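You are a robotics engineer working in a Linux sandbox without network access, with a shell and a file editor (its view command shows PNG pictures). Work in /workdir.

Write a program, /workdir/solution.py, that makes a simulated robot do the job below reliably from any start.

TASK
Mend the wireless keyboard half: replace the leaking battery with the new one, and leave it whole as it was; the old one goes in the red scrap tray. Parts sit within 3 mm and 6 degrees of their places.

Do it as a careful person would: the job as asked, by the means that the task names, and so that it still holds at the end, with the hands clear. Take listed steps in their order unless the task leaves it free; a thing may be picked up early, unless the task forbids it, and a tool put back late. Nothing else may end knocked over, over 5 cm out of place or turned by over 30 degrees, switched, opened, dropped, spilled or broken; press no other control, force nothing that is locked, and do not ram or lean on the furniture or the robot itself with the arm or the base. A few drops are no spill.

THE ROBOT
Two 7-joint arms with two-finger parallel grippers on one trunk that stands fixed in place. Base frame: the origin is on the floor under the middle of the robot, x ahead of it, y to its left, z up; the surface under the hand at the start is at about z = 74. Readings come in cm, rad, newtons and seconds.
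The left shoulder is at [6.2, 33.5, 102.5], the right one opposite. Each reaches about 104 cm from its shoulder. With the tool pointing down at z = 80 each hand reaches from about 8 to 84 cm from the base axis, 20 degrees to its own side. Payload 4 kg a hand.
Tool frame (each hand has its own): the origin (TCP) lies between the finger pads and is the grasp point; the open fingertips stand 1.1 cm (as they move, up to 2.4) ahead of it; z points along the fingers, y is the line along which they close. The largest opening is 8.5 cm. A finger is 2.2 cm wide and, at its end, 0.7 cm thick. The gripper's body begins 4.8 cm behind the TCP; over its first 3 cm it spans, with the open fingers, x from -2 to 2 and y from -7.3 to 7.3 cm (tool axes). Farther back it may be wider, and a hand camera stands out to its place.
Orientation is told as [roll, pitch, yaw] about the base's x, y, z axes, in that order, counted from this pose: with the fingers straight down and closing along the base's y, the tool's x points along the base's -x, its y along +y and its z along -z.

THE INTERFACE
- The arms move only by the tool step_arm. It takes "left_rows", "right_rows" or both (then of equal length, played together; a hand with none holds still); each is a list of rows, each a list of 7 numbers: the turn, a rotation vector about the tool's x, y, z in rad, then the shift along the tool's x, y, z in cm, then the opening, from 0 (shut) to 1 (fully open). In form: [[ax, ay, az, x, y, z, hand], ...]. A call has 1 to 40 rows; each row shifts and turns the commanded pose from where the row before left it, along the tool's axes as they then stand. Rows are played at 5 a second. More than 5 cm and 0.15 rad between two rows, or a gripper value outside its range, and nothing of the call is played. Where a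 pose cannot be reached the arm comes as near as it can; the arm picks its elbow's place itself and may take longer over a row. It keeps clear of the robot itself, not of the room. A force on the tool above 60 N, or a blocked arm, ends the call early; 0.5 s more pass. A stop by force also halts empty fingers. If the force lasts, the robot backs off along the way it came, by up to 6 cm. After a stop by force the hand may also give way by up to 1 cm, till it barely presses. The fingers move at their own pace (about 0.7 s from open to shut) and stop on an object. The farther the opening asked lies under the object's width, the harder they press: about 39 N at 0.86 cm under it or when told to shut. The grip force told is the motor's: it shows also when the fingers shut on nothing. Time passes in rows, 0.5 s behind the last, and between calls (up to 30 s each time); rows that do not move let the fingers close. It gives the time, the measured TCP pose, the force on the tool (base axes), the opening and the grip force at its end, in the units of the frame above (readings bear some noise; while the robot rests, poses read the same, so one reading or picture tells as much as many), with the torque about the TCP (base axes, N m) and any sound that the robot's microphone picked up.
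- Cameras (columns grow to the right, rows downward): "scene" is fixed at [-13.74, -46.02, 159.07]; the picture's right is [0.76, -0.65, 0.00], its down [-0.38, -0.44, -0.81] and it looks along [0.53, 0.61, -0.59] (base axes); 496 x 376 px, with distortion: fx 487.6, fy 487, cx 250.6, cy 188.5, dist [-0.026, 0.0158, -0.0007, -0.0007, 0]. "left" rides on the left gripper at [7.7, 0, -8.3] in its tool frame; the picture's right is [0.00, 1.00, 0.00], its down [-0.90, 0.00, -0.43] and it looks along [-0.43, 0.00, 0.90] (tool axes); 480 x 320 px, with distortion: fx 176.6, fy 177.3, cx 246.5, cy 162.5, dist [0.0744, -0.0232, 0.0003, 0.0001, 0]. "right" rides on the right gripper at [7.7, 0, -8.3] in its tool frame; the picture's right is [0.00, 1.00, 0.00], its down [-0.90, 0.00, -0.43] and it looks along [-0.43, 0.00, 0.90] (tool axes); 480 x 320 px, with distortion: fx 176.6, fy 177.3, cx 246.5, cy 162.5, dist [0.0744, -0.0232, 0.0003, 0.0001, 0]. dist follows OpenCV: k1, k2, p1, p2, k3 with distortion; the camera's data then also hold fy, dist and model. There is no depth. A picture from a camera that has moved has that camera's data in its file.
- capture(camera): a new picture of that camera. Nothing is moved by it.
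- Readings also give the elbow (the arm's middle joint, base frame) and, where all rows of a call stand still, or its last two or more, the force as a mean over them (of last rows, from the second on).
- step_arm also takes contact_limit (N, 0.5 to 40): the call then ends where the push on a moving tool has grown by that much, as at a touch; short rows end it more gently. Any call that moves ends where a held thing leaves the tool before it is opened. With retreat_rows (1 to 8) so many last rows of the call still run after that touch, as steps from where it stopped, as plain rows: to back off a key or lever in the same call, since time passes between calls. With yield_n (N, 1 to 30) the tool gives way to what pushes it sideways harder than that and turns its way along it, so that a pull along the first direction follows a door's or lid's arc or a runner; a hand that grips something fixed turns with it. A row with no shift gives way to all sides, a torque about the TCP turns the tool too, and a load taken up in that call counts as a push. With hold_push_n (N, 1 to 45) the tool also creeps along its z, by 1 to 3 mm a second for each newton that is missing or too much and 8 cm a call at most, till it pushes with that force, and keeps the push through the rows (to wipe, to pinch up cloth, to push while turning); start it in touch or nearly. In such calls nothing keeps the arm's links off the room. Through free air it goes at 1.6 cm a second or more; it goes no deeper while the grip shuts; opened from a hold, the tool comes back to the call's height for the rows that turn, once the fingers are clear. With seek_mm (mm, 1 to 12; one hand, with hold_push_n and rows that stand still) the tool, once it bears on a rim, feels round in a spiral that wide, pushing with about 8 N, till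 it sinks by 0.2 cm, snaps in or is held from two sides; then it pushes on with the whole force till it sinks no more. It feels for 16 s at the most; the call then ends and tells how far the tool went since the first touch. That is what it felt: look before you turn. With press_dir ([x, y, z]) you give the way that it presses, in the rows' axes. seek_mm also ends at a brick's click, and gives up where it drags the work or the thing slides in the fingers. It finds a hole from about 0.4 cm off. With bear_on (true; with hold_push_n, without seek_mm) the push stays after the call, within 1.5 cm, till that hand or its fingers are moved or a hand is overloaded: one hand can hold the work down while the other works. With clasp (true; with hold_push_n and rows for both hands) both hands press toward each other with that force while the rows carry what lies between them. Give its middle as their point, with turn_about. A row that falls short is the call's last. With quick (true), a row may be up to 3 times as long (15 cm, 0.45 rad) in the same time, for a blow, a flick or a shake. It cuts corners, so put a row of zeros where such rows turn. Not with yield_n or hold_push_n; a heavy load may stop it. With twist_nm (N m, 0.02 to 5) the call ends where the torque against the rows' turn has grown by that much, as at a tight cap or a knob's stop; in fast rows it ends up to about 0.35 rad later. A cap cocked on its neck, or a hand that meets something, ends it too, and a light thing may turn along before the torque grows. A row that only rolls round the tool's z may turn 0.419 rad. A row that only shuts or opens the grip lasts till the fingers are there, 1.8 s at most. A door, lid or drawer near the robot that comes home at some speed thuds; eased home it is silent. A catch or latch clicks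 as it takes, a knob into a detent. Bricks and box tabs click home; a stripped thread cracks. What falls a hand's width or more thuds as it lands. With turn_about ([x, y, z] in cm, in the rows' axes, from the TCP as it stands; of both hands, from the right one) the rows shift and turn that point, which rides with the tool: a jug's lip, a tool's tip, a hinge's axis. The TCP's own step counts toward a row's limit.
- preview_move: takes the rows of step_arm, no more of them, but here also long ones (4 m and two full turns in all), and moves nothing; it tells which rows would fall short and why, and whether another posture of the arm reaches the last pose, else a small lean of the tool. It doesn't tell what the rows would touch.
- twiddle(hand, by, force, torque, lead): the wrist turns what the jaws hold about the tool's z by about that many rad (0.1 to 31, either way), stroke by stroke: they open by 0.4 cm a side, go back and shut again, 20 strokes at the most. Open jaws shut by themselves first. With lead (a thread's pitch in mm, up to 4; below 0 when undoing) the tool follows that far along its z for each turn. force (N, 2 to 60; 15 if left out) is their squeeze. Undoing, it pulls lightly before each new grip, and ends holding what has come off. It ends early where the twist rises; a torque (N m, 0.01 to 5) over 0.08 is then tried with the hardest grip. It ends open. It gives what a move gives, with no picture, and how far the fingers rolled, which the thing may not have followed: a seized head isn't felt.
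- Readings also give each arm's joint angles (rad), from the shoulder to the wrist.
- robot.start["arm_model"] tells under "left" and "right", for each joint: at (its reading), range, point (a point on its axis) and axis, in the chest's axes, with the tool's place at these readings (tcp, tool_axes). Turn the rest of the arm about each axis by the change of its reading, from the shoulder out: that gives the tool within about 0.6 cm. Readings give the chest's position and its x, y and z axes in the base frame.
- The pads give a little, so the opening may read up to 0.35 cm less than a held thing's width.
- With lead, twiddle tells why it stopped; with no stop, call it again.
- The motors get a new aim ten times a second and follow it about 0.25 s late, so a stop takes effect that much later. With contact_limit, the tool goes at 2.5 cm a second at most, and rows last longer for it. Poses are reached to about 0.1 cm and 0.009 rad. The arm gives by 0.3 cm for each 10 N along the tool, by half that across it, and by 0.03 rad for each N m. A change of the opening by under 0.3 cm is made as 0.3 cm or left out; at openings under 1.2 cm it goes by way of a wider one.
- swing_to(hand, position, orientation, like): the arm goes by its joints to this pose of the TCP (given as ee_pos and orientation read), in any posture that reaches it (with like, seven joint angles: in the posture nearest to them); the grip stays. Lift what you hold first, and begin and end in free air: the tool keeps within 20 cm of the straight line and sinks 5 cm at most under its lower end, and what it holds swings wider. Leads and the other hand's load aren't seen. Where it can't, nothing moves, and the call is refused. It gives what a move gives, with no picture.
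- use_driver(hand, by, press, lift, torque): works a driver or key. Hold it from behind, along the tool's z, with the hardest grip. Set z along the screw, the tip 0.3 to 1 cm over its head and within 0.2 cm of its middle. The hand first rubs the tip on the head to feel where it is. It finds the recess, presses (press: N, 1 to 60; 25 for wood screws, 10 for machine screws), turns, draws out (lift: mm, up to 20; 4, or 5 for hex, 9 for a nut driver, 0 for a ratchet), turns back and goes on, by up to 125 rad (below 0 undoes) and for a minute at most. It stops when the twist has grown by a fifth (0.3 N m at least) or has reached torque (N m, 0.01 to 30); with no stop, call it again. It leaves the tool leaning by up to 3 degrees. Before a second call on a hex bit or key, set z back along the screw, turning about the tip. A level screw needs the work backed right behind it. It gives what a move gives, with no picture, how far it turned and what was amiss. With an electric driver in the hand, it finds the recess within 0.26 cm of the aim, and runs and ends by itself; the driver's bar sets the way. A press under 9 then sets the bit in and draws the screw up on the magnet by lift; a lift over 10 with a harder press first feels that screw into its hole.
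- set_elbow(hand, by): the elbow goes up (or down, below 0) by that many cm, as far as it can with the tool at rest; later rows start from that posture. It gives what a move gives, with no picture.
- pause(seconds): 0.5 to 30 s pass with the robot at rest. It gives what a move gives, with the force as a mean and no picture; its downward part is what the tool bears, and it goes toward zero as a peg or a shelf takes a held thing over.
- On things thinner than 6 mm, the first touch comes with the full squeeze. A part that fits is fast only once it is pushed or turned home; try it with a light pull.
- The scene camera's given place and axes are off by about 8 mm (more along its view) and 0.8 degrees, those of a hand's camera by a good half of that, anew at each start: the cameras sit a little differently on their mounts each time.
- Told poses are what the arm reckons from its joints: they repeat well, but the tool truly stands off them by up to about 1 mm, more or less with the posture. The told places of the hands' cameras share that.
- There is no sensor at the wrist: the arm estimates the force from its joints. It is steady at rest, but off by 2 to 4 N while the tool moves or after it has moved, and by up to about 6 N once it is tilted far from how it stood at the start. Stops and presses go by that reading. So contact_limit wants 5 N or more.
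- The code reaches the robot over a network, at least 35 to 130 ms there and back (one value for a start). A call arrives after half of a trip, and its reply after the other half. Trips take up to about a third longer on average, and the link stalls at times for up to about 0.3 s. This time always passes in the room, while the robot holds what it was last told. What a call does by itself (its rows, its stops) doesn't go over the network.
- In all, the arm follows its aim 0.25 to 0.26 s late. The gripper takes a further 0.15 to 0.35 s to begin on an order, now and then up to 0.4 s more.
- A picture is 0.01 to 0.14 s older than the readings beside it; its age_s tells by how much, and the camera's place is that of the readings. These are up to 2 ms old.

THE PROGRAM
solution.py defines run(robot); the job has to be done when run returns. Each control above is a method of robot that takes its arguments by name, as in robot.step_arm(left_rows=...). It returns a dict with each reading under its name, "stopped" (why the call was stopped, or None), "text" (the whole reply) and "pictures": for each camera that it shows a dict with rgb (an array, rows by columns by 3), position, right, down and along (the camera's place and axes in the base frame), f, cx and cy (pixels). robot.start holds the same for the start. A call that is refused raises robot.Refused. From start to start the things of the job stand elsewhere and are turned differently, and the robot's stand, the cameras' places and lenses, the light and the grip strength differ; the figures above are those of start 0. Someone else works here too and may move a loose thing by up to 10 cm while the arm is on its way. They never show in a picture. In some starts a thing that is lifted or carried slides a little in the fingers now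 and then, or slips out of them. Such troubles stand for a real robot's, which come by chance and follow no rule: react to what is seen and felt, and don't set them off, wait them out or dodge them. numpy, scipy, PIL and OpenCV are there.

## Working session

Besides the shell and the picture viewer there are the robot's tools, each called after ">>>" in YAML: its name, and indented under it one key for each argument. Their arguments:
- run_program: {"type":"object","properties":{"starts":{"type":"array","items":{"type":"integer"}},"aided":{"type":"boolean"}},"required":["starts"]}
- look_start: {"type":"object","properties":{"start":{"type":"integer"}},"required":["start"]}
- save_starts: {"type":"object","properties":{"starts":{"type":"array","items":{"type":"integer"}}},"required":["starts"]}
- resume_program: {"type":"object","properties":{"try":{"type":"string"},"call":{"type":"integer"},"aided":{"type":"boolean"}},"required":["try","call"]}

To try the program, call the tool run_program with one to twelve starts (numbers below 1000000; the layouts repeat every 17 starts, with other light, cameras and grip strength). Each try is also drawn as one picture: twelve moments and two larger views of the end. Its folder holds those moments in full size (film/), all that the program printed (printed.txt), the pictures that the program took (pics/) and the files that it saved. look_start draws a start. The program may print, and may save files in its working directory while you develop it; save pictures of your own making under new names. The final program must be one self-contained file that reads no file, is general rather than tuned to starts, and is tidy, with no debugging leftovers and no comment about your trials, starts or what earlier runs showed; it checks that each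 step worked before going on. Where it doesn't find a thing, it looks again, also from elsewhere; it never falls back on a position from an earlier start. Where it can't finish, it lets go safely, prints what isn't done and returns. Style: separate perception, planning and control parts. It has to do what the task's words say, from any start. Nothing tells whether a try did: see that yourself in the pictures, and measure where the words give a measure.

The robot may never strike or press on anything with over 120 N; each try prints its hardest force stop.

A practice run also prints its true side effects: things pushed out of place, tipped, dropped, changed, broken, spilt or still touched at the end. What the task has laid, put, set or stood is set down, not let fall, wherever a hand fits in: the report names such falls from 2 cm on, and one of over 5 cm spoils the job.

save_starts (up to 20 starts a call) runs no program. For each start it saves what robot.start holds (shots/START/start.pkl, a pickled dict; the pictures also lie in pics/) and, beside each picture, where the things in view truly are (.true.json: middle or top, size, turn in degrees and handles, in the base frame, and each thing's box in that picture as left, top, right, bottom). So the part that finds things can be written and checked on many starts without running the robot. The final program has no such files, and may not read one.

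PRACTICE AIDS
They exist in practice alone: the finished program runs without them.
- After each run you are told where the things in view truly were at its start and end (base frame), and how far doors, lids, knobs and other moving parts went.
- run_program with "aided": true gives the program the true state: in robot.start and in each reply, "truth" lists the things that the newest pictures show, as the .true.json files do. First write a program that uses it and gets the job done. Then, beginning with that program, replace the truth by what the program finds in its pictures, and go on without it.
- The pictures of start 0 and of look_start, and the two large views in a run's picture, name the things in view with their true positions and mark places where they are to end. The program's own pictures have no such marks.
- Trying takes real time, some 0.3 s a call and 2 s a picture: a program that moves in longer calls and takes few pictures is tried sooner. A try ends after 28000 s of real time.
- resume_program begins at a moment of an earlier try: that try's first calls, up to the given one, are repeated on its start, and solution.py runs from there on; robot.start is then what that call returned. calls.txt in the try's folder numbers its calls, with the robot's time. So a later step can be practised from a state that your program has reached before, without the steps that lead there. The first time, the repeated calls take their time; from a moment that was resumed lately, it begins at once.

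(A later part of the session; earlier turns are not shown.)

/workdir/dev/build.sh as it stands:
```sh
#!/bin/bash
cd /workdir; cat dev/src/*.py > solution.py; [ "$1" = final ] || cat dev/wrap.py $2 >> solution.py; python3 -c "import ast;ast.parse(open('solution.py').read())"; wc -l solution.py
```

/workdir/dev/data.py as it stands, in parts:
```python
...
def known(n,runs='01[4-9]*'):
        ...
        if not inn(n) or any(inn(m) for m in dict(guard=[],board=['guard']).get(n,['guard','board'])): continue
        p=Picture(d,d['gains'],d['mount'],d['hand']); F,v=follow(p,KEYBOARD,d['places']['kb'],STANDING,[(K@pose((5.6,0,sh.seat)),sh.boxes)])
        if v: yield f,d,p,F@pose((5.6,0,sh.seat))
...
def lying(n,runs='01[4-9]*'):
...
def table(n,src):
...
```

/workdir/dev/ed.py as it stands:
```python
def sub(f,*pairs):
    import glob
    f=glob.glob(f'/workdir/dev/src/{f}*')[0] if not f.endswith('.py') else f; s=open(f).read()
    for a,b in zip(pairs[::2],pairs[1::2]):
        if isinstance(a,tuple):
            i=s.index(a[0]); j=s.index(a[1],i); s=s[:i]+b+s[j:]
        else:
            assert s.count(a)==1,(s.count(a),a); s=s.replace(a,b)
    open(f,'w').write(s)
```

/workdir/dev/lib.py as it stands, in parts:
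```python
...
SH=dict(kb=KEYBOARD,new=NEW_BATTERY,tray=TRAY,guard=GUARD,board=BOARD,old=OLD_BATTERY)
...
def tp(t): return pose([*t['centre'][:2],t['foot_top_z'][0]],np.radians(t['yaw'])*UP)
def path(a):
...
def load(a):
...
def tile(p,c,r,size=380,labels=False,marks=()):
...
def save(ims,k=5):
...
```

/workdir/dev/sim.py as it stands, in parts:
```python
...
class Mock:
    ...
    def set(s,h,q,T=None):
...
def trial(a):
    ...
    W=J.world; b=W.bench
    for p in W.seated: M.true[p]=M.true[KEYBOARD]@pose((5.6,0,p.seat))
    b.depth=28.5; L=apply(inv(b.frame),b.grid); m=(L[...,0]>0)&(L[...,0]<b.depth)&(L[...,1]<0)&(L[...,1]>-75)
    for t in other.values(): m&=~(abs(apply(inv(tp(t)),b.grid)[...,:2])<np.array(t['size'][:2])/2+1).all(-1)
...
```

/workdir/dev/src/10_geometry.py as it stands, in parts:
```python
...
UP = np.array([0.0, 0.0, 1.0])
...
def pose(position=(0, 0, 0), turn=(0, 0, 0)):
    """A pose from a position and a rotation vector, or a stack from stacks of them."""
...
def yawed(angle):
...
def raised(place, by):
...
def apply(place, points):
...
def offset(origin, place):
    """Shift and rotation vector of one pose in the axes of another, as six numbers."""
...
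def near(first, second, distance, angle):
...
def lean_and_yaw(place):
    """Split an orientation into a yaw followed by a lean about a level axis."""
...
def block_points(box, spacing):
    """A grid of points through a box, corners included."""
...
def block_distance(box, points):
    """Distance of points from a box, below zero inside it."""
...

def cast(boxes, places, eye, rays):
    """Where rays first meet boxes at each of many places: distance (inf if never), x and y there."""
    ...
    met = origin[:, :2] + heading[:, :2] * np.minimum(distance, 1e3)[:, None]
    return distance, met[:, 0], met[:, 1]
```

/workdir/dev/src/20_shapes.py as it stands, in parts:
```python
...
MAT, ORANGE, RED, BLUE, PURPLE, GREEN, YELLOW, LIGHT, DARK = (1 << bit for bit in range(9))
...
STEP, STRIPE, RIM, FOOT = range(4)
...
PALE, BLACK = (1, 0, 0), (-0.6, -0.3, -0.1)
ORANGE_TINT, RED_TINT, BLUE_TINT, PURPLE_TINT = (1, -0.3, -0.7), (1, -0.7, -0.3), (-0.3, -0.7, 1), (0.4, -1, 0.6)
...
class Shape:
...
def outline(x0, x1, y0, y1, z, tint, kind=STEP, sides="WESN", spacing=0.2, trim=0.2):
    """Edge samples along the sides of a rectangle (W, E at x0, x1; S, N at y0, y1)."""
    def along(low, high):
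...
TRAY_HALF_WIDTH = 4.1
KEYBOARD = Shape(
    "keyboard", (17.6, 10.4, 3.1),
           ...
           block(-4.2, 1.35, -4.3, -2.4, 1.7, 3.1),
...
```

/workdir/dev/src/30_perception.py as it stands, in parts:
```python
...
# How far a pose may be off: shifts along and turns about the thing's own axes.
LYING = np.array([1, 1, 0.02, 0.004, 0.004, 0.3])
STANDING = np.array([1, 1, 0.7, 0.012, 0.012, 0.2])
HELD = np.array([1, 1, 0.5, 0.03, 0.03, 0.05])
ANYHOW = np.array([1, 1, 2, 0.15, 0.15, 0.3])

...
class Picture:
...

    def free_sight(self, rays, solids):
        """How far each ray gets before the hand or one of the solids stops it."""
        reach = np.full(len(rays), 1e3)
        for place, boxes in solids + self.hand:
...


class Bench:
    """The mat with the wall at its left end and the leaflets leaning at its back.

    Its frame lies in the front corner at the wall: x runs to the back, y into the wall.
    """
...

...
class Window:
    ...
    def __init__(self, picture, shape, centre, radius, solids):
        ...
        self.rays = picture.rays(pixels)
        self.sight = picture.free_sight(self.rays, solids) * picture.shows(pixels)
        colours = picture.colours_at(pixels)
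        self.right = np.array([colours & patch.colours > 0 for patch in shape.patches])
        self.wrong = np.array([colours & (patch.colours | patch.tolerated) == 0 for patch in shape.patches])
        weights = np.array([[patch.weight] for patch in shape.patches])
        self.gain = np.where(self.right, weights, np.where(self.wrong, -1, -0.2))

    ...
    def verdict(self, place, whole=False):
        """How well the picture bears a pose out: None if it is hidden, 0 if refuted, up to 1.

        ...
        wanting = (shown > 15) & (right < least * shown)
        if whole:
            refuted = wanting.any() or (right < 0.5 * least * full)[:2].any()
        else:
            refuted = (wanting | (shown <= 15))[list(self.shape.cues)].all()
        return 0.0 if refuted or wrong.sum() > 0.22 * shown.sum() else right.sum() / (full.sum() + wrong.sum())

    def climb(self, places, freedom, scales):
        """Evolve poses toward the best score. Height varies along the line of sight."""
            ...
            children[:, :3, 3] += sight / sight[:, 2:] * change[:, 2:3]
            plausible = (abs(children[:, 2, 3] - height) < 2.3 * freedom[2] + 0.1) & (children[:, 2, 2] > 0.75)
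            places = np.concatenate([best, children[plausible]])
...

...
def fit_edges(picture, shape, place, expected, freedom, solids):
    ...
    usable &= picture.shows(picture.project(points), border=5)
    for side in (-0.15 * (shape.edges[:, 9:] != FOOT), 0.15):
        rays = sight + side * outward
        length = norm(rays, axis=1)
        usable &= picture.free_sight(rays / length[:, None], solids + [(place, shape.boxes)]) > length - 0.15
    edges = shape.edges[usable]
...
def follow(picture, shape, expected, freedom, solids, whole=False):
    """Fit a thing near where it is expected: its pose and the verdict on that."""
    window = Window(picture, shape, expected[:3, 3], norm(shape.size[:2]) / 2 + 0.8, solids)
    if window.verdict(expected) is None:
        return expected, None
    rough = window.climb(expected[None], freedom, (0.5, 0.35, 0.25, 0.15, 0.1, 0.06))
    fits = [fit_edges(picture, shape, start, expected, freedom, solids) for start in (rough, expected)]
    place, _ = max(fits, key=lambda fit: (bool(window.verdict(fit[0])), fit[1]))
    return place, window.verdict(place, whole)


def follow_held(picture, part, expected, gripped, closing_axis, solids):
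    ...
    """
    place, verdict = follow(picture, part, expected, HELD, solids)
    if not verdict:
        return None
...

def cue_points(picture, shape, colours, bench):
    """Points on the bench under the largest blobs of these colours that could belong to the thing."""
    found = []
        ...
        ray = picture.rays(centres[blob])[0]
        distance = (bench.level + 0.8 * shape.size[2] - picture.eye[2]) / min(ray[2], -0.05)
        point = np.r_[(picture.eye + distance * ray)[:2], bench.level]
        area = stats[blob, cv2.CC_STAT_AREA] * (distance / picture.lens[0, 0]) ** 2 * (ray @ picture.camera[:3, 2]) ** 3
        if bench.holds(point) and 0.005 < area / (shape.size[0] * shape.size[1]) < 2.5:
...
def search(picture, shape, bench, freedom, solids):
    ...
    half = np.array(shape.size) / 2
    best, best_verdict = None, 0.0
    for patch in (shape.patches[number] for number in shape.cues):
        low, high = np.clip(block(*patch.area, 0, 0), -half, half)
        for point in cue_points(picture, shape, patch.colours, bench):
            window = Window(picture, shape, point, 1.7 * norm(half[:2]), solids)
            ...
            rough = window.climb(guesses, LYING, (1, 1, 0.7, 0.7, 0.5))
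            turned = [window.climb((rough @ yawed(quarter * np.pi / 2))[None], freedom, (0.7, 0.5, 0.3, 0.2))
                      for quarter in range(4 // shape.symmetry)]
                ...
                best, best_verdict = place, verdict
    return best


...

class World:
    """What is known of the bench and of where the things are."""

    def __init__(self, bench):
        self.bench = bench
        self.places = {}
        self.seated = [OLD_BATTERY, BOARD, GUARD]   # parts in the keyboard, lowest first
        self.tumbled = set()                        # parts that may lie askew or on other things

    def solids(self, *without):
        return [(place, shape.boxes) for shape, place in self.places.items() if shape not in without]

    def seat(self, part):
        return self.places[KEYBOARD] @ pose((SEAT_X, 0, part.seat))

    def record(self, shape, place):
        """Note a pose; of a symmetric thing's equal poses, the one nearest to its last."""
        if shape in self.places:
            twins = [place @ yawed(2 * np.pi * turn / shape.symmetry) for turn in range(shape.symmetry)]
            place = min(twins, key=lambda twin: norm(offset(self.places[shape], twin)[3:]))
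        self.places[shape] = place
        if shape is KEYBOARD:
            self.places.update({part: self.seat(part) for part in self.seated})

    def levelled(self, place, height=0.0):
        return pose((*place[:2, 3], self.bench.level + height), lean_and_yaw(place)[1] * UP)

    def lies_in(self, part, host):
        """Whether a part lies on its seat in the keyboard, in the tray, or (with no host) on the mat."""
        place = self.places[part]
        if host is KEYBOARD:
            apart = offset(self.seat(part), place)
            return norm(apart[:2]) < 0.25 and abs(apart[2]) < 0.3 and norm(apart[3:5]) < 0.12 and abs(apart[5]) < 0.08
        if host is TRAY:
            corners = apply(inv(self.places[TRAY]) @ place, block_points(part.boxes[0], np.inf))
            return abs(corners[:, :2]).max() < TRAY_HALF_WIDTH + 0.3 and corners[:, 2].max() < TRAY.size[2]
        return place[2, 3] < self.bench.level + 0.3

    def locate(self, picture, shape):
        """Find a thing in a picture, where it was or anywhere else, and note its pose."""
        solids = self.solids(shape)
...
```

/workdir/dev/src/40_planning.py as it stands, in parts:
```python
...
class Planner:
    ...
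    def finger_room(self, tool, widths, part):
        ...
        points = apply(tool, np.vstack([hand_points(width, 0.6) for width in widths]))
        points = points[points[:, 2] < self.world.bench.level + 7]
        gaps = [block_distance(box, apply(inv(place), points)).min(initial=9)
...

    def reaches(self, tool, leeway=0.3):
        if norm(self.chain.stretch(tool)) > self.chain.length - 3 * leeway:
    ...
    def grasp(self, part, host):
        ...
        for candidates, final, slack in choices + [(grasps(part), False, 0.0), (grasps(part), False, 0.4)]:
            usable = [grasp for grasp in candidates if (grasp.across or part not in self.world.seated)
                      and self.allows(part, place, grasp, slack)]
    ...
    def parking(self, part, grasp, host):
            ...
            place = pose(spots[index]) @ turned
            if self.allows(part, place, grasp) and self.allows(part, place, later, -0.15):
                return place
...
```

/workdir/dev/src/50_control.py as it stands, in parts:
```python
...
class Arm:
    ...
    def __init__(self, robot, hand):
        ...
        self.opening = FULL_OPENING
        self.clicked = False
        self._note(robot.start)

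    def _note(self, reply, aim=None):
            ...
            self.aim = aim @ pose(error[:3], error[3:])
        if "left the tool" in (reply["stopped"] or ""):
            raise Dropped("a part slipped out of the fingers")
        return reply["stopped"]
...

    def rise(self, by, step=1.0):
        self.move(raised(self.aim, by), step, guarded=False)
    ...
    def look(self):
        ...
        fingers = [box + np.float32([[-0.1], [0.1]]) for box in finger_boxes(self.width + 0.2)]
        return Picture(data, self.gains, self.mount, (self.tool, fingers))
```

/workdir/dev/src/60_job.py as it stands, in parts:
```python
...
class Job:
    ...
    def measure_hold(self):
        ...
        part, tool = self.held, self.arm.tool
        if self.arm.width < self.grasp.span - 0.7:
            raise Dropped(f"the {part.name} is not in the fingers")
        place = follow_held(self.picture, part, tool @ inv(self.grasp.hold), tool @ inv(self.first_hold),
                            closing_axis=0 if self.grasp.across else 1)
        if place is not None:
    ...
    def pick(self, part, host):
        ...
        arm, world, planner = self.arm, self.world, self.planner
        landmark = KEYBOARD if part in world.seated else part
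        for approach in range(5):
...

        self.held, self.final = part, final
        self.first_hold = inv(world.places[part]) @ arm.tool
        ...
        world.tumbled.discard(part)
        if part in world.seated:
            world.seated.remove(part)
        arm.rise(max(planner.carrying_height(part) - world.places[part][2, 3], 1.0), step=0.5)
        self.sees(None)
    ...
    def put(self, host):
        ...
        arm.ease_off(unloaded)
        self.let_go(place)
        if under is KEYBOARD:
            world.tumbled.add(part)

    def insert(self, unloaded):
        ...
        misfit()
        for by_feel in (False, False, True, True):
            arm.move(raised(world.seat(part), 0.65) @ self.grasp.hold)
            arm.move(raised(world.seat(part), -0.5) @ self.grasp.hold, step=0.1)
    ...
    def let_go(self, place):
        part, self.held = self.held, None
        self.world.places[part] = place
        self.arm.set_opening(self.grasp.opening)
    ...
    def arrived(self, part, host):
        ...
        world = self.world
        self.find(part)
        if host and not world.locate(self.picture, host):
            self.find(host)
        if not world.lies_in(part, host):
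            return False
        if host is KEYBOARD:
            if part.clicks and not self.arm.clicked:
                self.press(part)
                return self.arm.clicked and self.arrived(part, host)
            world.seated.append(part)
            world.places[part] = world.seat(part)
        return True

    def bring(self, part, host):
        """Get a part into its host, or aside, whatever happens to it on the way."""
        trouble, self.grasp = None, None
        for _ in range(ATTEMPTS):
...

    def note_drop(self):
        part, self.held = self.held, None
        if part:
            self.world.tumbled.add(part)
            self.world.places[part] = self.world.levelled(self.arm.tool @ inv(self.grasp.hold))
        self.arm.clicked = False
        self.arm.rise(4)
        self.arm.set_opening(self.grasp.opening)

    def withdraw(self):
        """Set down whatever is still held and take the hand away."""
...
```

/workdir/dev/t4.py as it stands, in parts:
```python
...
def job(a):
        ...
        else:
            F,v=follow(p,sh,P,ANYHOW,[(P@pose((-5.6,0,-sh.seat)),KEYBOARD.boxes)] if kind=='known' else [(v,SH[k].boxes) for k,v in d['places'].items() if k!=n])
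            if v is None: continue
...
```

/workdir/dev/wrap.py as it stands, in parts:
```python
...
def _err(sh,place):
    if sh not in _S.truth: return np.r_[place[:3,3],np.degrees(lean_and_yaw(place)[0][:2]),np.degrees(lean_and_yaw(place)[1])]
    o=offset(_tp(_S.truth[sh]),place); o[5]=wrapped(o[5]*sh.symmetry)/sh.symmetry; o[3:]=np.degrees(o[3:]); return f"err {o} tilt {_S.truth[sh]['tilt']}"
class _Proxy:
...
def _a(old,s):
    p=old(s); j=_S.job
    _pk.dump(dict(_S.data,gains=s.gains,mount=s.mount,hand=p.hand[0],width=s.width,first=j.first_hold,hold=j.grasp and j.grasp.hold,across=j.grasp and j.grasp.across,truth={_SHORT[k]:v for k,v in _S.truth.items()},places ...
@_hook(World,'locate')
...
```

```bash
cd /workdir/dev && export OMP_NUM_THREADS=1 OPENBLAS_NUM_THREADS=1 && sed -i 's/\bRIM\b/FAR/g; s/\bFOOT\b/NEAR/g' src/*.py && cat > /tmp/e.py <<'E'
import sys; sys.path.insert(0,'/workdir/dev')
from ed import sub
sub('20',('# Kinds of edge','STEP, STRIPE'),'''# Kinds of edge: a colour step, a thin stripe, and steps that count only on a side
# that is turned away from the camera or toward it.
''',
'''RED_BAND_EDGES = outline(-1.5, 1.5, 1.3, 2.2, 1.1, RED_TINT)
''','',
'''SEAT_X = 5.6
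''','''def battery_edges(tint):
    return np.vstack([outline(-1.5, 1.5, 1.3, 2.2, 1.1, RED_TINT),
                      outline(-1.5, 1.5, -2.2, 1.3, 1.1, tint, FAR, "WES"),
                      outline(-1.5, 1.5, -2.2, 1.3, 1.1, PALE, NEAR, "WES"),
                      outline(-1.5, 1.5, -2.2, 2.2, 0.12, tint, NEAR, spacing=0.6)])


SEAT_X = 5.6
''',('    edges=np.vstack([outline(-1.5, 1.5, -2.2, 1.3, 1.1, BLUE_TINT','    seat=1.7, grip=0.38'),'    edges=battery_edges(BLUE_TINT),\n',
'edges=np.vstack([outline(-1.5, 1.5, -2.2, 1.3, 1.1, RED_TINT, FAR, "WES"), RED_BAND_EDGES]),','edges=battery_edges(RED_TINT),')
E
python3 /tmp/e.py; cat > /tmp/a.py <<'E'
exec(open('/workdir/dev/data.py').read())
table('new',lying('new'))
E
python3 /tmp/a.py | grep -E "^\w+ 3"; python3 t4.py held.new,known.new,lying.new,held.old; python3 dbg.py 15:65:old 15:70:old 15:76:old 15:78:old 15:84:old 15:100:old | cut -c1-150
```

```text
new 3 E 1.5 0.12 -0.3 n 9 res -0.076 sd 0.030 slope -0.58±0.45 out -0.086 dz -0.02 trust 0.8
new 3 E 1.5 1.1 1.0 n 9 res -0.009 sd 0.041 slope -0.65±0.53 out -0.047 dz -0.06 trust 1.0
new 3 N 2.2 0.12 -0.3 n 6 res 0.000 sd 0.038 slope -0.40±0.06 out 0.051 dz 0.13 trust 0.5
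held new side 1 n 16 med [-0.   -0.02 -0.03 -0.66 -0.47  0.12] sd [0.08 0.03 0.11 1.34 0.58 0.43]
held new side -1 n 2 med [-0.1   0.01 -0.04  0.53 -0.14  0.78] sd [0.01 0.   0.01 0.06 0.11 0.09]
held new side 0 n 4 med [-0.07  0.06  0.02  0.38  0.19 -0.77] sd [0.06 0.15 0.1  0.12 0.83 0.06]
   refuted 0 [] far 3 ['015_start1:082[ 0.18 -0.2   0.23]', '015_start1:086[0.24 0.02 0.44]', '016_start2:132[ 0.02 -0.3   4.17]']
known new side 1 n 7 med [ 0.02 -0.02  0.01  0.51  0.06  0.46] sd [0.02 0.08 0.07 1.27 0.27 0.29]
known new side -1 n 2 med [-0.08  0.19 -0.4   1.21  0.64  0.23] sd [0.12 0.16 0.34 0.27 1.27 0.63]
known new side 0 n 1 med [ 0.28  0.13 -0.49  0.53 -0.34 -0.35] sd [0. 0. 0. 0. 0. 0.]
   refuted 0 [] far 2 ['015_start1:144[ 0.35 -0.74  1.48]', '016_start2:142[0.18 0.12 3.92]']
lying new side 1 n 6 med [ 0.02 -0.05 -0.06  0.16 -0.06 -0.07] sd [0.02 0.05 0.09 0.67 0.4  0.2 ]
lying new side -1 n 3 med [-0.02  0.13 -0.11  0.63  0.5  -0.33] sd [0.13 0.09 0.   0.49 2.57 0.4 ]
lying new side 0 n 9 med [-0.07 -0.02 -0.08 -0.35  0.26  0.28] sd [0.07 0.1  0.07 2.24 3.62 0.55]
   refuted 0 [] far 3 ['015_start1:091[-0.07  0.04 -7.47]', '016_start0:076[-0.32 -0.14 -0.26]', '016_start2:077[ 0.27 -0.12  1.6 ]']
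held old side 1 n 7 med [ 0.04 -0.03 -0.11  0.43 -0.07 -0.03] sd [0.07 0.04 0.07 1.62 0.32 0.19]
held old side 0 n 1 med [-0.   -0.06 -0.11  1.85  0.56  2.1 ] sd [0. 0. 0. 0. 0. 0.]
   refuted 0 [] far 1 ['015_start1:063[ 0.04 -0.16  2.87]']
15:65:old -
   [ 0.5  -0.42 -0.03  0.    0.    0.2 ] [ 0.32 -0.66 -0.03  0.    0.   -0.01] 0.6351575456053068 [[204, 106, 216], [202, 106, 216], [167, 105, 111], 
15:70:old -
   [ 0.61  0.19 -0.03  0.    0.   -0.04] [ 0.54  0.16 -0.03  0.   -0.   -0.11] 0.6718213058419243 [[232, 94, 256], [218, 94, 256], [218, 36, 137], [0,
   [-7.42  0.73 -0.03  0.    0.   -1.17] [-7.42  0.73 -0.03  0.    0.   -1.17] None [[189, 87, 259], [101, 87, 0], [96, 0, 0], [5, 70, 0]]
   [-7.54  0.72 -0.03 -0.   -0.   -1.63] [-7.54  0.72 -0.03 -0.   -0.   -1.63] None [[187, 88, 259], [70, 86, 4], [66, 0, 0], [4, 38, 0]]
   [ 0.61  0.19 -0.03  0.    0.   -0.02] [ 0.54  0.15 -0.03  0.   -0.   -0.11] 0.6781411359724613 [[231, 94, 256], [218, 94, 256], [218, 36, 140], [0,
15:76:old -
   [ 0.66  0.18 -0.03  0.    0.   -0.04] [ 0.59  0.16 -0.03  0.   -0.   -0.12] 0.7705779334500875 [[236, 89, 243], [224, 87, 243], [221, 76, 143], [3,
   [-7.53  1.01 -0.03  0.    0.   -1.28] [-7.53  1.01 -0.03  0.    0.   -1.28] None [[175, 82, 270], [96, 82, 5], [89, 0, 0], [7, 78, 0]]
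   [-5.86  1.3  -0.03  0.    0.    1.77] [-5.65  1.36 -0.03  0.    0.    1.85] 0.0 [[176, 119, 221], [154, 27, 175], [95, 0, 0], [59, 0, 124]]
15:78:old -
   [ 0.64  0.11 -0.03  0.    0.   -0.08] [ 0.64  0.23 -0.03  0.   -0.   -0.15] 0.0 [[248, 87, 226], [238, 84, 226], [232, 5, 102], [6, 0, 0]]
   [-7.59  1.09 -0.03 -0.   -0.   -1.59] [-7.59  1.09 -0.03 -0.   -0.   -1.59] None [[195, 68, 260], [89, 68, 12], [67, 0, 0], [22, 46, 0]]
   [-7.48  0.81 -0.03  0.    0.   -1.27] [-7.48  0.81 -0.03  0.    0.   -1.27] None [[187, 81, 267], [95, 81, 2], [84, 0, 0], [11, 69, 0]]
   [ 0.59  0.13 -0.03  0.    0.   -0.03] [ 0.64  0.23 -0.03  0.   -0.   -0.15] 0.0 [[273, 88, 229], [263, 80, 229], [262, 4, 102], [1, 0, 0]]
15:84:old -
   [ 0.34 -0.11 -0.03  0.    0.    0.03] [ 0.22 -0.11 -0.03  0.    0.    0.  ] 0.708185053380783 [[183, 109, 256], [180, 96, 256], [166, 95, 137], [14
   [ 4.15 -5.53 -0.03  0.    0.   -0.19] [ 4.15 -5.53 -0.03  0.    0.   -0.19] None [[204, 108, 264], [32, 98, 46], [11, 98, 0], [21, 0, 23]]
15:100:old -
   [-0.17  0.03 -0.03  0.    0.    0.1 ] [-0.21  0.03 -0.02  0.    0.    0.18] 0.6210873146622735 [[261, 92, 235], [191, 91, 235], [172, 80, 125], [19
   [-6.43 -2.48 -0.03 -0.   -0.   -2.64] [-6.43 -2.48 -0.03 -0.   -0.   -2.64] None [[342, 95, 196], [188, 16, 28], [146, 0, 0], [42, 16, 28]]
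   [-0.15  0.05 -0.03  0.    0.    0.08] [-0.23  0.04 -0.02  0.   -0.    0.17] 0.6569965870307167 [[247, 92, 234], [187, 90, 234], [174, 80, 131], [13
```

```bash
cd /workdir/dev && export OMP_NUM_THREADS=1 OPENBLAS_NUM_THREADS=1 && cat > /tmp/e.py <<'E'
import sys; sys.path.insert(0,'/workdir/dev')
from ed import sub
s=open('/workdir/dev/src/30_perception.py').read()
open('/workdir/dev/src/30_perception.py','w').write(s[:s.index('class World')]+'''class World:
    """What is known of the bench and of where the things are."""

    def __init__(self, bench):
        self.bench = bench
        self.places = {}
        self.hosts = {part: KEYBOARD for part in (GUARD, BOARD, OLD_BATTERY)}   # what a part is lodged in
        self.tumbled = set()     # parts that may lie askew or on other things

    def solids(self, *without):
        return [(place, shape.boxes) for shape, place in self.places.items() if shape not in without]

    def gap(self, points, part):
        """Distance of points from the table and from all things but this part."""
        gaps = [block_distance(box, apply(inv(place), points)) for place, boxes in self.solids(part) for box in boxes]
        return np.min(gaps + [points[..., 2] - self.bench.level], axis=0)

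    def seat(self, part):
        return self.places[KEYBOARD] @ pose((SEAT_X, 0, part.seat))

    def lodgers(self, host):
        return [part for part in self.hosts if self.hosts[part] is host]

    def record(self, shape, place):
        """Note a pose (of a symmetric thing's equal ones, that nearest to its last); lodged parts go along."""
        last = self.places.get(shape, place)
        twins = [place @ yawed(2 * np.pi * turn / shape.symmetry) for turn in range(shape.symmetry)]
        place = self.places[shape] = min(twins, key=lambda twin: norm(offset(last, twin)[3:]))
        for part in self.lodgers(shape):
            self.places[part] = self.seat(part) if shape is KEYBOARD else place @ inv(last) @ self.places[part]

    def levelled(self, place):
        return pose((*place[:2, 3], self.bench.level), lean_and_yaw(place)[1] * UP)

    def lies_in(self, part, host):
        """Whether a part lies on its seat in the keyboard, in the tray, or (with no host) on the mat."""
        place = self.places[part]
        if host is KEYBOARD:
            return near(self.seat(part), place, 0.5 if part.clicks else 0.2, 0.07)
        if host is TRAY:
            corners = apply(inv(self.places[TRAY]) @ place, block_points(part.boxes[0], np.inf))
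            return abs(corners[:, :2]).max() < TRAY_HALF_WIDTH + 0.3 and corners[:, 2].max() < TRAY.size[2] - 0.4
        return place[2, 3] < self.bench.level + 0.2

    def settled(self, picture, part, place):
        """Slide a tumbled part's pose along the line of sight till it rests on something."""
        lean, top = lean_and_yaw(place)[0], apply(place, part.size[2] * UP)
        flat = norm(lean) < 0.12
        if flat:
            place = pose(top, -lean) @ pose(-top) @ place
        x, y = np.array(part.size[:2]) / 2 - 0.2
        foot = apply(place, np.array(outline(-x, x, -y, y, 0, PALE, trim=0))[:, :3])
        shifts = np.arange(-4, 4, 0.04)[:, None] * (top - picture.eye) / norm(top - picture.eye)
        gaps = self.gap(foot + shifts[:, None], part).min(axis=1)
        place = pose(min(shifts[1:][(gaps[:-1] > 0) & (gaps[1:] <= 0)], key=norm, default=np.zeros(3))) @ place
        return follow(picture, part, place, LYING, self.solids(part))[0] if flat else place

    def locate(self, picture, shape):
        """Find a thing in a picture, where it was or anywhere else, and note its pose."""
        freedom = ANYHOW if shape in self.tumbled else STANDING if shape is KEYBOARD else LYING
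        place = None
        if shape in self.places:
            expected = self.levelled(self.places[shape]) if shape is KEYBOARD else self.places[shape]
            fitted, verdict = follow(picture, shape, expected, freedom, self.solids(shape))
            if verdict and shape in self.tumbled:
                fitted = self.settled(picture, shape, fitted)
            if verdict and near(expected, fitted, 0.7, 0.3):
                place = fitted
        if place is None:
            place = search(picture, shape, self.bench, freedom, self.solids(shape, *self.lodgers(shape)))
            if place is None:
                return False
            if shape in self.tumbled:
                place = self.settled(picture, shape, place)
        self.record(shape, place)
        return True

    def review(self, picture, *without):
        """Seek again whatever this picture shows to be gone from its place."""
        self.bench.add(picture)
        for shape in [shape for shape in self.places if shape not in (*without, *self.hosts)]:
            place = self.places[shape]
            window = Window(picture, shape, place[:3, 3], norm(shape.size[:2]) / 2, self.solids(shape))
            if window.verdict(place) == 0:
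                self.locate(picture, shape)


''')
sub('30','LYING = np.array([1, 1, 0.02, 0.004, 0.004, 0.3])','LYING = np.array([1, 1, 1e-3, 1e-4, 1e-4, 0.3])',
'ANYHOW = np.array([1, 1, 2, 0.15, 0.15, 0.3])','ANYHOW = np.array([1, 1, 1.2, 0.2, 0.2, 0.3])',
'(children[:, 2, 2] > 0.75)','(children[:, 2, 2] > 0.6)',
'''def cue_points(picture, shape, colours, bench):
    """Points on the bench under the largest''','''def cue_points(picture, shape, colours, bench, supports):
    """Points on the bench or on supports under the largest''',
'''        distance = (bench.level + 0.8 * shape.size[2] - picture.eye[2]) / min(ray[2], -0.05)
        point = np.r_[(picture.eye + distance * ray)[:2], bench.level]
''','''        steepness = max(-ray[2], 0.05)
        depth = min(picture.eye[2] - bench.level, steepness * first_hit(picture.eye, ray[None], supports)[0])
        distance = (depth - 0.8 * shape.size[2]) / steepness
        point = picture.eye + np.r_[distance * ray[:2], -depth]
''',
('        reach = np.full(len(rays), 1e3)','\n\nclass Bench'),'        return first_hit(self.eye, rays, solids + self.hand)\n',
'cue_points(picture, shape, patch.colours, bench)','cue_points(picture, shape, patch.colours, bench, solids if freedom is ANYHOW else [])')
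sub('10','''    return distance, met[:, 0], met[:, 1]
''','''    return distance, met[:, 0], met[:, 1]


def first_hit(eye, rays, solids):
    """How far each ray gets among solids, each a pose and its boxes."""
    return np.min([np.full(len(rays), 1e3)] + [cast(boxes, place[None], eye, rays)[0][0] for place, boxes in solids], axis=0)
''')
sub('40',('        points = points[points[:, 2] < self','    def reaches'),'''        return self.world.gap(points[points[:, 2] < self.world.bench.level + 8], part).min(initial=np.inf)

''','''if (grasp.across or part not in self.world.seated)''','''if (grasp.across or part not in self.world.hosts)''',
'if self.allows(part, place, grasp) and self.allows(part, place, later, -0.15)','if self.allows(part, place, grasp, 0.4) and self.allows(part, place, later, -0.15)')
sub('50','''        self.clicked = False
        self._note''','''        self.load = 0.0          # width of what the fingers hold
        self.clicked = False
        self._note''',
'''        if "left the tool" in (reply["stopped"] or ""):
''','''        if self.load and (self.width < self.load - 0.7 or "left the tool" in (reply["stopped"] or "")):
            self.load = 0.0
''','''    def rise(self''','''    def align(self, goal):
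        """Go to a pose close by, again and again till the hand lands squarely on it."""
        for _ in range(5):
            if self.move(goal) or norm((goal - self.tool)[:2, 3]) < 0.03:
                break

    def rise(self''')
sub('60',('        if self.arm.width < self.grasp.span - 0.7','        place = follow_held'),'',
'closing_axis=0 if self.grasp.across else 1)','0 if self.grasp.across else 1, self.world.solids(part))',
'landmark = KEYBOARD if part in world.seated else part','landmark = world.hosts.get(part, part)',
'''        if part in world.seated:
            world.seated.remove(part)
''','''        world.hosts.pop(part, None)
''','self.held, self.final = part, final','self.held, self.final, arm.load = part, final, arm.width',
'''        self.let_go(place)
        if under is KEYBOARD:
            world.tumbled.add(part)
''','''        self.let_go(place)
''','(False, False, True, True)','(False, False, False, True, True)','arm.move(raised(world.seat(part), 0.65) @ self.grasp.hold)','arm.align(raised(world.seat(part), 0.6) @ self.grasp.hold)',
'part, self.held = self.held, None\n        self.world.places[part] = place','part, self.held, self.arm.load = self.held, None, 0.0\n        self.world.places[part] = place',
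('        self.find(part)\n        if host and','    def bring'),'''        self.find(part)
        if host and not world.locate(self.picture, host):
            self.find(host)
        if not world.lies_in(part, host):
            if not world.lies_in(part, None):
                world.tumbled.add(part)
            return False
        if host is KEYBOARD and part.clicks and not self.arm.clicked:
            self.press(part)
            world.tumbled.add(part)
            return self.arm.clicked and self.arrived(part, host)
        if host:
            world.hosts[part] = host
        return True

''',
('    def note_drop','    def withdraw'),'''    def note_drop(self):
        """Take a part that has slipped out to lie anyhow under the hand, and rise to see it."""
        part, self.held = self.held, None
        self.world.tumbled.add(part)
        self.world.places[part] = self.world.levelled(self.arm.tool @ inv(self.grasp.hold))
        self.arm.clicked = False
        self.arm.rise(3)

''')
sub('wrap.py',"for k in j.world.seated]","for k in j.world.lodgers(KEYBOARD)],tumbled=[_SHORT[k] for k in j.world.tumbled]",
"o[3:]=np.degrees(o[3:]); return f\"err {o} tilt {_S.truth[sh]['tilt']}\"","o[3:]=np.degrees(o[3:]); o[:3]=(apply(place,sh.size[2]/2*UP)-_S.truth[sh]['centre'])@_tp(_S.truth[sh])[:3,:3]; return f\"err {o} tilt {_S.truth[sh]['tilt']}\"")
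sub('sim.py','    for p in W.seated: M.true[p]=M.true[KEYBOARD]@pose((5.6,0,p.seat))\n    b.depth','    for p in W.lodgers(KEYBOARD): M.true[p]=M.true[KEYBOARD]@pose((5.6,0,p.seat))\n    b.depth','W.seated','W.lodgers(KEYBOARD)')
E
python3 /tmp/e.py; cat > loc.py <<'E'
# re-run World.locate on saved pictures: start:call:name[:fresh]
exec(open('/workdir/dev/lib.py').read())
class FB(Bench):
    def __init__(s,d): s.level=d['level']; s.frame=d['frame']; s.depth=d['depth']
A=[];B=[]
for a in sys.argv[1:]:
    r,c,n,*x=a.split(':'); d,p=load(r+':'+c); sh=SH[n]; W=World(FB(d)); W.places={SH[k]:v for k,v in d['places'].items()}; W.hosts={SH[k]:KEYBOARD for k in d['seated']}
    W.tumbled={SH[k] for k in d.get('tumbled',[n])}; t=d['truth'][n]; T=tp(t)
    if x: W.places.pop(sh); W.tumbled.add(sh)
    ok=W.locate(p,sh); F=W.places.get(sh,T)
    print(a,ok and (apply(F,sh.size[2]/2*UP)-t['centre'],np.degrees(offset(T,F)[3:]).round()),'tilt',t['tilt'],t['foot_top_z'])
    u=p.project(apply(T,np.vstack([block_points(b,99) for b in sh.boxes]))); c=(u.max(0)+u.min(0))/2; r=np.ptp(u,axis=0).max()*.9
    A.append(tile(p,c,r,260,marks=p.project(apply(F,sh.edges[::2,:3])) if ok else [])); B.append(tile(p,c,r,260,labels=True))
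save(A+B,len(A))
E
python3 loc.py 15:65:old:f 15:70:old:f 15:76:old:f 15:78:old 15:84:old:f 15:100:old:f 016_start0:53:old:f 014_start5:55:old:f; python3 sim.py [1,5] [0]; ./build.sh
```

```text
15:65:old:f (array([ 0.02, -0.29, -0.06]), array([21.,  1., -1.])) tilt 19 [74.0, 76.5]
15:70:old:f (array([ 0.09, -0.23, -0.05]), array([21.,  3.,  1.])) tilt 19 [74.0, 76.5]
15:76:old:f (array([ 0.1 , -0.22,  0.05]), array([19.,  0.,  0.])) tilt 19 [74.0, 76.5]
15:78:old (array([-0.41, -0.49,  0.02]), array([-11.,  17., -97.])) tilt 19 [74.0, 76.5]
15:84:old:f False tilt 19 [74.0, 76.5]
15:100:old:f (array([0.36, 5.02, 2.29]), array([ 31., -25., -41.])) tilt 19 [74.0, 76.5]
016_start0:53:old:f False tilt 0 [75.7, 76.8]
014_start5:55:old:f (array([-0.03, -0.05,  0.22]), array([-0., -0., -0.])) tilt 0 [75.7, 76.8]
1.0 ok room 1.2 lee 0.36 n 96 2s ['new battery:35L staged']
5.0 ok room 4.8 lee 0.31 n 95 3s ['new battery:35L staged']
1548 solution.py
```

```bash
cd /workdir/dev && export OMP_NUM_THREADS=1 OPENBLAS_NUM_THREADS=1 && cat > /tmp/e.py <<'E'
import sys; sys.path.insert(0,'/workdir/dev')
from ed import sub
sub('loc.py','A=[];B=[]\n','''A=[];B=[]
_f=follow
def follow(p,sh,e,fr,sol,whole=False):
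    r=_f(p,sh,e,fr,sol,whole)
    if os.environ.get('V') and (norm(offset(T,e)[:2])<3 or r[1]):
        w=Window(p,sh,e[:3,3],norm(sh.size[:2])/2+.8,sol); (m,),(v,)=w._paint(r[0][None]); c=m==np.arange(len(w.right))[:,None]
        print('  ',offset(T,e),offset(T,r[0]),r[1] and round(r[1],2),[(c&k).sum(1).tolist() for k in(v,v&w.right,v&w.wrong)],round(fit_edges(p,sh,r[0],e,fr,sol)[1]))
    return r
''')
E
python3 /tmp/e.py; V=1 python3 loc.py 15:84:old:f 15:100:old:f 016_start0:53:old:f 15:78:old:f
```

```text
   [ 0.89 -0.92  1.66  0.27 -0.19 -1.58] [ 0.87 -0.61  0.84 -0.4   0.28 -1.59] 0.0 [[187, 4, 196], [154, 4, 94], [33, 0, 0]] 6
15:84:old:f False tilt 19 [74.0, 76.5]
   [-0.27 -0.03  0.24  0.05  0.17  0.07] [0.16 0.11 0.65 0.31 0.02 0.  ] 0.66 [[248, 107, 235], [207, 105, 122], [41, 0, 0]] 47
   [-4.15 -0.03  3.59  0.53 -0.5  -0.65] [-3.83 -0.07  3.73  0.55 -0.44 -0.71] 0.89 [[339, 0, 1], [320, 0, 0], [19, 0, 0]] 16
   [ 0.87 -0.14  0.95  0.08  0.34  0.11] [ 0.1   0.17  0.57  0.33  0.03 -0.  ] 0.67 [[199, 93, 203], [169, 93, 110], [30, 0, 0]] 47
15:100:old:f (array([0.36, 5.02, 2.29]), array([ 31., -25., -41.])) tilt 19 [74.0, 76.5]
   [-1.07 -2.26  1.76 -0.43 -0.31 -2.26] [-1.12 -2.21  1.74 -0.46 -0.27 -2.24] 0.0 [[256, 32, 150], [255, 0, 92], [1, 11, 0]] 4
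016_start0:53:old:f False tilt 0 [75.7, 76.8]
   [-0.24 -0.67  1.71 -0.22  0.19 -1.73] [-0.3  -0.49  1.83 -0.19  0.31 -1.7 ] 0.69 [[227, 70, 202], [221, 67, 62], [6, 0, 1]] 21
   [ 0.15  0.05  1.56  0.3   0.29 -0.97] [-0.74  0.11  3.01  0.47  0.14 -0.72] 0.53 [[313, 127, 296], [237, 121, 78], [76, 0, 4]] 7
15:78:old:f (array([-0.41, -0.49,  0.02]), array([-11.,  17., -97.])) tilt 19 [74.0, 76.5]
```

View /workdir/dev/m.png

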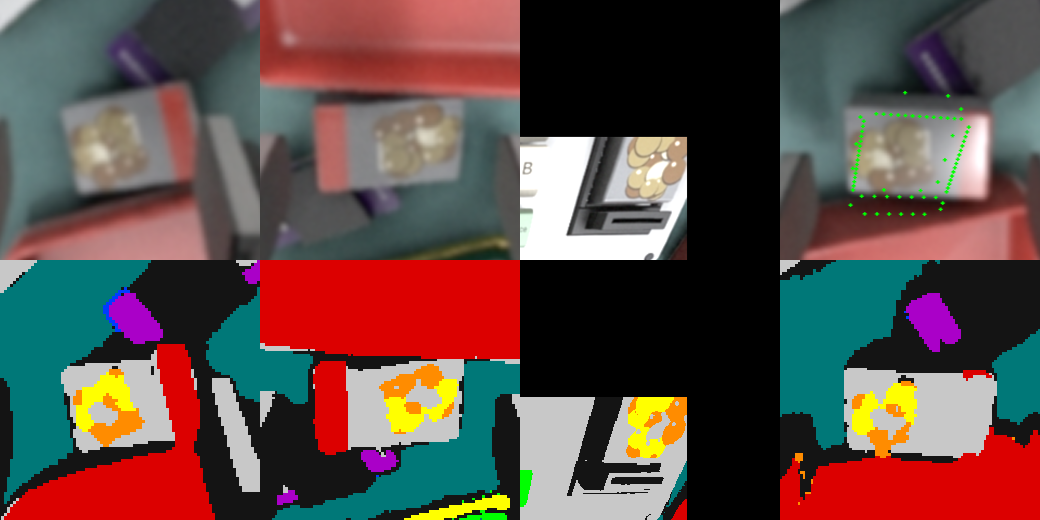

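```bash
cd /workdir/dev && export OMP_NUM_THREADS=1 OPENBLAS_NUM_THREADS=1 && cat > /tmp/e.py <<'E'
import sys,re; sys.path.insert(0,'/workdir/dev')
from ed import sub
sub('10',('def first_hit','\n\n# ====') if 0 else '''    """How far each ray gets among solids, each a pose and its boxes."""
    return np.min([np.full(len(rays), 1e3)] + [cast(boxes, place[None], eye, rays)[0][0] for place, boxes in solids], axis=0)
''','''    """How far each ray gets among solids, and the colours of what it meets."""
    distances = [np.full(len(rays), 1e3)] + [cast(solid.boxes, solid.place[None], eye, rays)[0][0] for solid in solids]
    return np.min(distances, axis=0), np.array([0] + [solid.colours for solid in solids])[np.argmin(distances, axis=0)]
''','''def cast(''','''class Solid(NamedTuple):
    place: np.ndarray
    boxes: list
    colours: int = 0


def cast(''')
sub('30',('\n    def free_sight','\n\nclass Bench'),'',
'''        self.sight = picture.free_sight(self.rays, solids) * picture.shows(pixels)
''','''        sight, background = first_hit(self.eye, self.rays, solids + picture.hand)
        self.sight = sight * picture.shows(pixels)
''','''        weights = np.array([[patch.weight] for patch in shape.patches])
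''','''        weights = np.outer([patch.weight for patch in shape.patches], np.where(colours & background, 0.05, 1))
''','usable &= picture.free_sight(rays / length[:, None], solids + [(place, shape.boxes)]) > length - 0.15',
'usable &= first_hit(picture.eye, rays / length[:, None], solids)[0] > length - 0.15',
'''    for side in (-0.15 *''','''    solids = solids + picture.hand + [Solid(place, shape.boxes)]
    for side in (-0.15 *''',
'first_hit(picture.eye, ray[None], supports)[0])','first_hit(picture.eye, ray[None], supports)[0][0])',
'''        return [(place, shape.boxes) for shape, place in self.places.items() if shape not in without]''','''        return [Solid(place, shape.boxes, shape.patches[0].colours | DARK)
                for shape, place in self.places.items() if shape not in without]''',
'for place, boxes in self.solids(part) for box in boxes]','for place, boxes, _ in self.solids(part) for box in boxes]',
'''    """Fit a thing near where it is expected: its pose and the verdict on that."""''','''    """Fit a thing near where it is expected: its pose, and the support for that (0 if hidden or refuted)."""''',
'return expected, None','return expected, 0',
'''    place, _ = max(fits, key=lambda fit: (bool(window.verdict(fit[0])), fit[1]))
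    return place, window.verdict(place, whole)
''','''    return max(((place, support * bool(window.verdict(place, whole))) for place, support in fits), key=lambda fit: fit[1])
''','''    place, verdict = follow(picture, part, expected, HELD, solids)
    if not verdict:''','''    place, support = follow(picture, part, expected, HELD, solids)
    if not support:''',
'''"""How well the picture bears a pose out: None if it is hidden, 0 if refuted, up to 1.''','''"""Whether the colours bear a pose out, or None if it is hidden.''',
('        if whole:\n','    def climb'),'''        if whole:
            refuted = wanting.any() or (right < 0.5 * least * np.maximum(full, 40))[:2].any()
        else:
            refuted = (wanting | (shown <= 15))[list(self.shape.cues)].all()
        return not (refuted or wrong.sum() > 0.22 * shown.sum())

''','window.verdict(place) == 0','window.verdict(place) is False',
'best, best_verdict = None, 0.0','best, best_support = None, 0.12 * len(shape.edges)',
('            turned = [window.climb','    return best\n'),'''            for quarter in range(4 // shape.symmetry):
                turned = window.climb((rough @ yawed(quarter * np.pi / 2))[None], freedom, (0.7, 0.5, 0.3, 0.2))
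                if window.verdict(turned):
                    place, support = follow(picture, shape, turned, freedom, solids, whole=True)
                    if support > best_support and bench.holds(apply(place, block_points(shape.boxes[0], np.inf))):
                        best, best_support = place, support
''',
'''            fitted, verdict = follow(picture, shape, expected, freedom, self.solids(shape))
            if verdict and shape in self.tumbled:''','''            fitted, support = follow(picture, shape, expected, freedom, self.solids(shape))
            if support and shape in self.tumbled:''','if verdict and near(expected','if support and near(expected')
sub('50','(self.tool, fingers)','Solid(self.tool, fingers)')
sub('wrap.py','hand=p.hand[0]','hand=tuple(p.hand[0][:2])')
for f in 'lib v t3 t4 dbg data'.split():
    f=f'/workdir/dev/{f}.py'; s=open(f).read()
    s=s.replace("d['mount'],d['hand'])","d['mount'],Solid(*d['hand']))"); s=re.sub(r"\((tp\(v\)|v),SH\[k\]\.boxes\)",r"Solid(\1,SH[k].boxes,SH[k].patches[0].colours|DARK)",s)
    s=s.replace("[(K@pose((5.6,0,sh.seat)),sh.boxes)]","[Solid(K@pose((5.6,0,sh.seat)),sh.boxes)]").replace("[(P@pose((-5.6,0,-sh.seat)),KEYBOARD.boxes)]","[Solid(P@pose((-5.6,0,-sh.seat)),KEYBOARD.boxes)]")
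    open(f,'w').write(s)
E
python3 /tmp/e.py; python3 loc.py 15:65:old:f 15:70:old:f 15:76:old:f 15:84:old:f 15:100:old:f 15:78:old:f 014_start5:55:old:f; cd ..;  time python3 dev/t3.py kb,new,guard,board,tray 5 '013*' '015*' '016_start0' '016_start15'
```

```text
15:65:old:f (array([ 0.03, -0.29, -0.03]), array([21.,  2., -0.])) tilt 19 [74.0, 76.5]
15:70:old:f (array([ 0.08, -0.27, -0.05]), array([20.,  1.,  0.])) tilt 19 [74.0, 76.5]
15:76:old:f (array([ 0.13, -0.02, -0.02]), array([18., 11.,  2.])) tilt 19 [74.0, 76.5]
15:84:old:f (array([ 0.07, -0.11,  0.24]), array([16., -3.,  1.])) tilt 19 [74.0, 76.5]
15:100:old:f (array([-0.07, -0.15, -0.16]), array([18.,  1.,  0.])) tilt 19 [74.0, 76.5]
15:78:old:f (array([-0.63, -0.63,  0.08]), array([-15.,  23., -88.])) tilt 19 [74.0, 76.5]
014_start5:55:old:f (array([-0.03, -0.04,  0.23]), array([-0., -0., -0.])) tilt 0 [75.7, 76.8]
[(('board', 'hidden'), 7), (('board', 'miss'), 1), (('board', 'ok'), 4), (('guard', 'WRONG'), 5), (('guard', 'hidden'), 6), (('guard', 'ok'), 10), (('kb', 'WRONG'), 1), (('kb', 'hidden'), 7), (('kb', 'miss'), 3), (('kb', 'ok'), 36), (('new', 'hidden'), 17), (('new', 'ok'), 16), (('tray', 'hidden'), 25), (('tray', 'ok'), 22)]
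kb miss 013_start11/p027.pkl None
kb miss 015_start1/p040.pkl None
guard WRONG 015_start1/p040.pkl (array([ 0.27, -0.71,  0.07,  0.  ,  0.  , -0.01]), np.float64(0.86))
kb miss 015_start1/p056.pkl None
guard WRONG 015_start1/p056.pkl (array([ 0.31,  0.67,  0.07, -0.  ,  0.  , -0.  ]), np.float64(0.66))
guard WRONG 015_start1/p127.pkl (array([ 0.3 , -0.68,  0.07,  0.  , -0.  , -0.  ]), np.float64(0.41))
kb WRONG 016_start0/p128.pkl (array([-0.27, -3.71, -0.28, -0.  , -0.  , -1.58]), np.float64(0.75))
guard WRONG 016_start0/p169.pkl (array([-0.14, -0.77,  0.01,  0.  , -0.  , -0.  ]), np.float64(0.68))
guard WRONG 016_start0/p203.pkl (array([-0.13,  1.32,  0.01,  0.  ,  0.  , -0.  ]), np.float64(0.58))
board miss 016_start15/p055.pkl None
real	1m46.924s
user	3m7.686s
sys	0m9.947s
```

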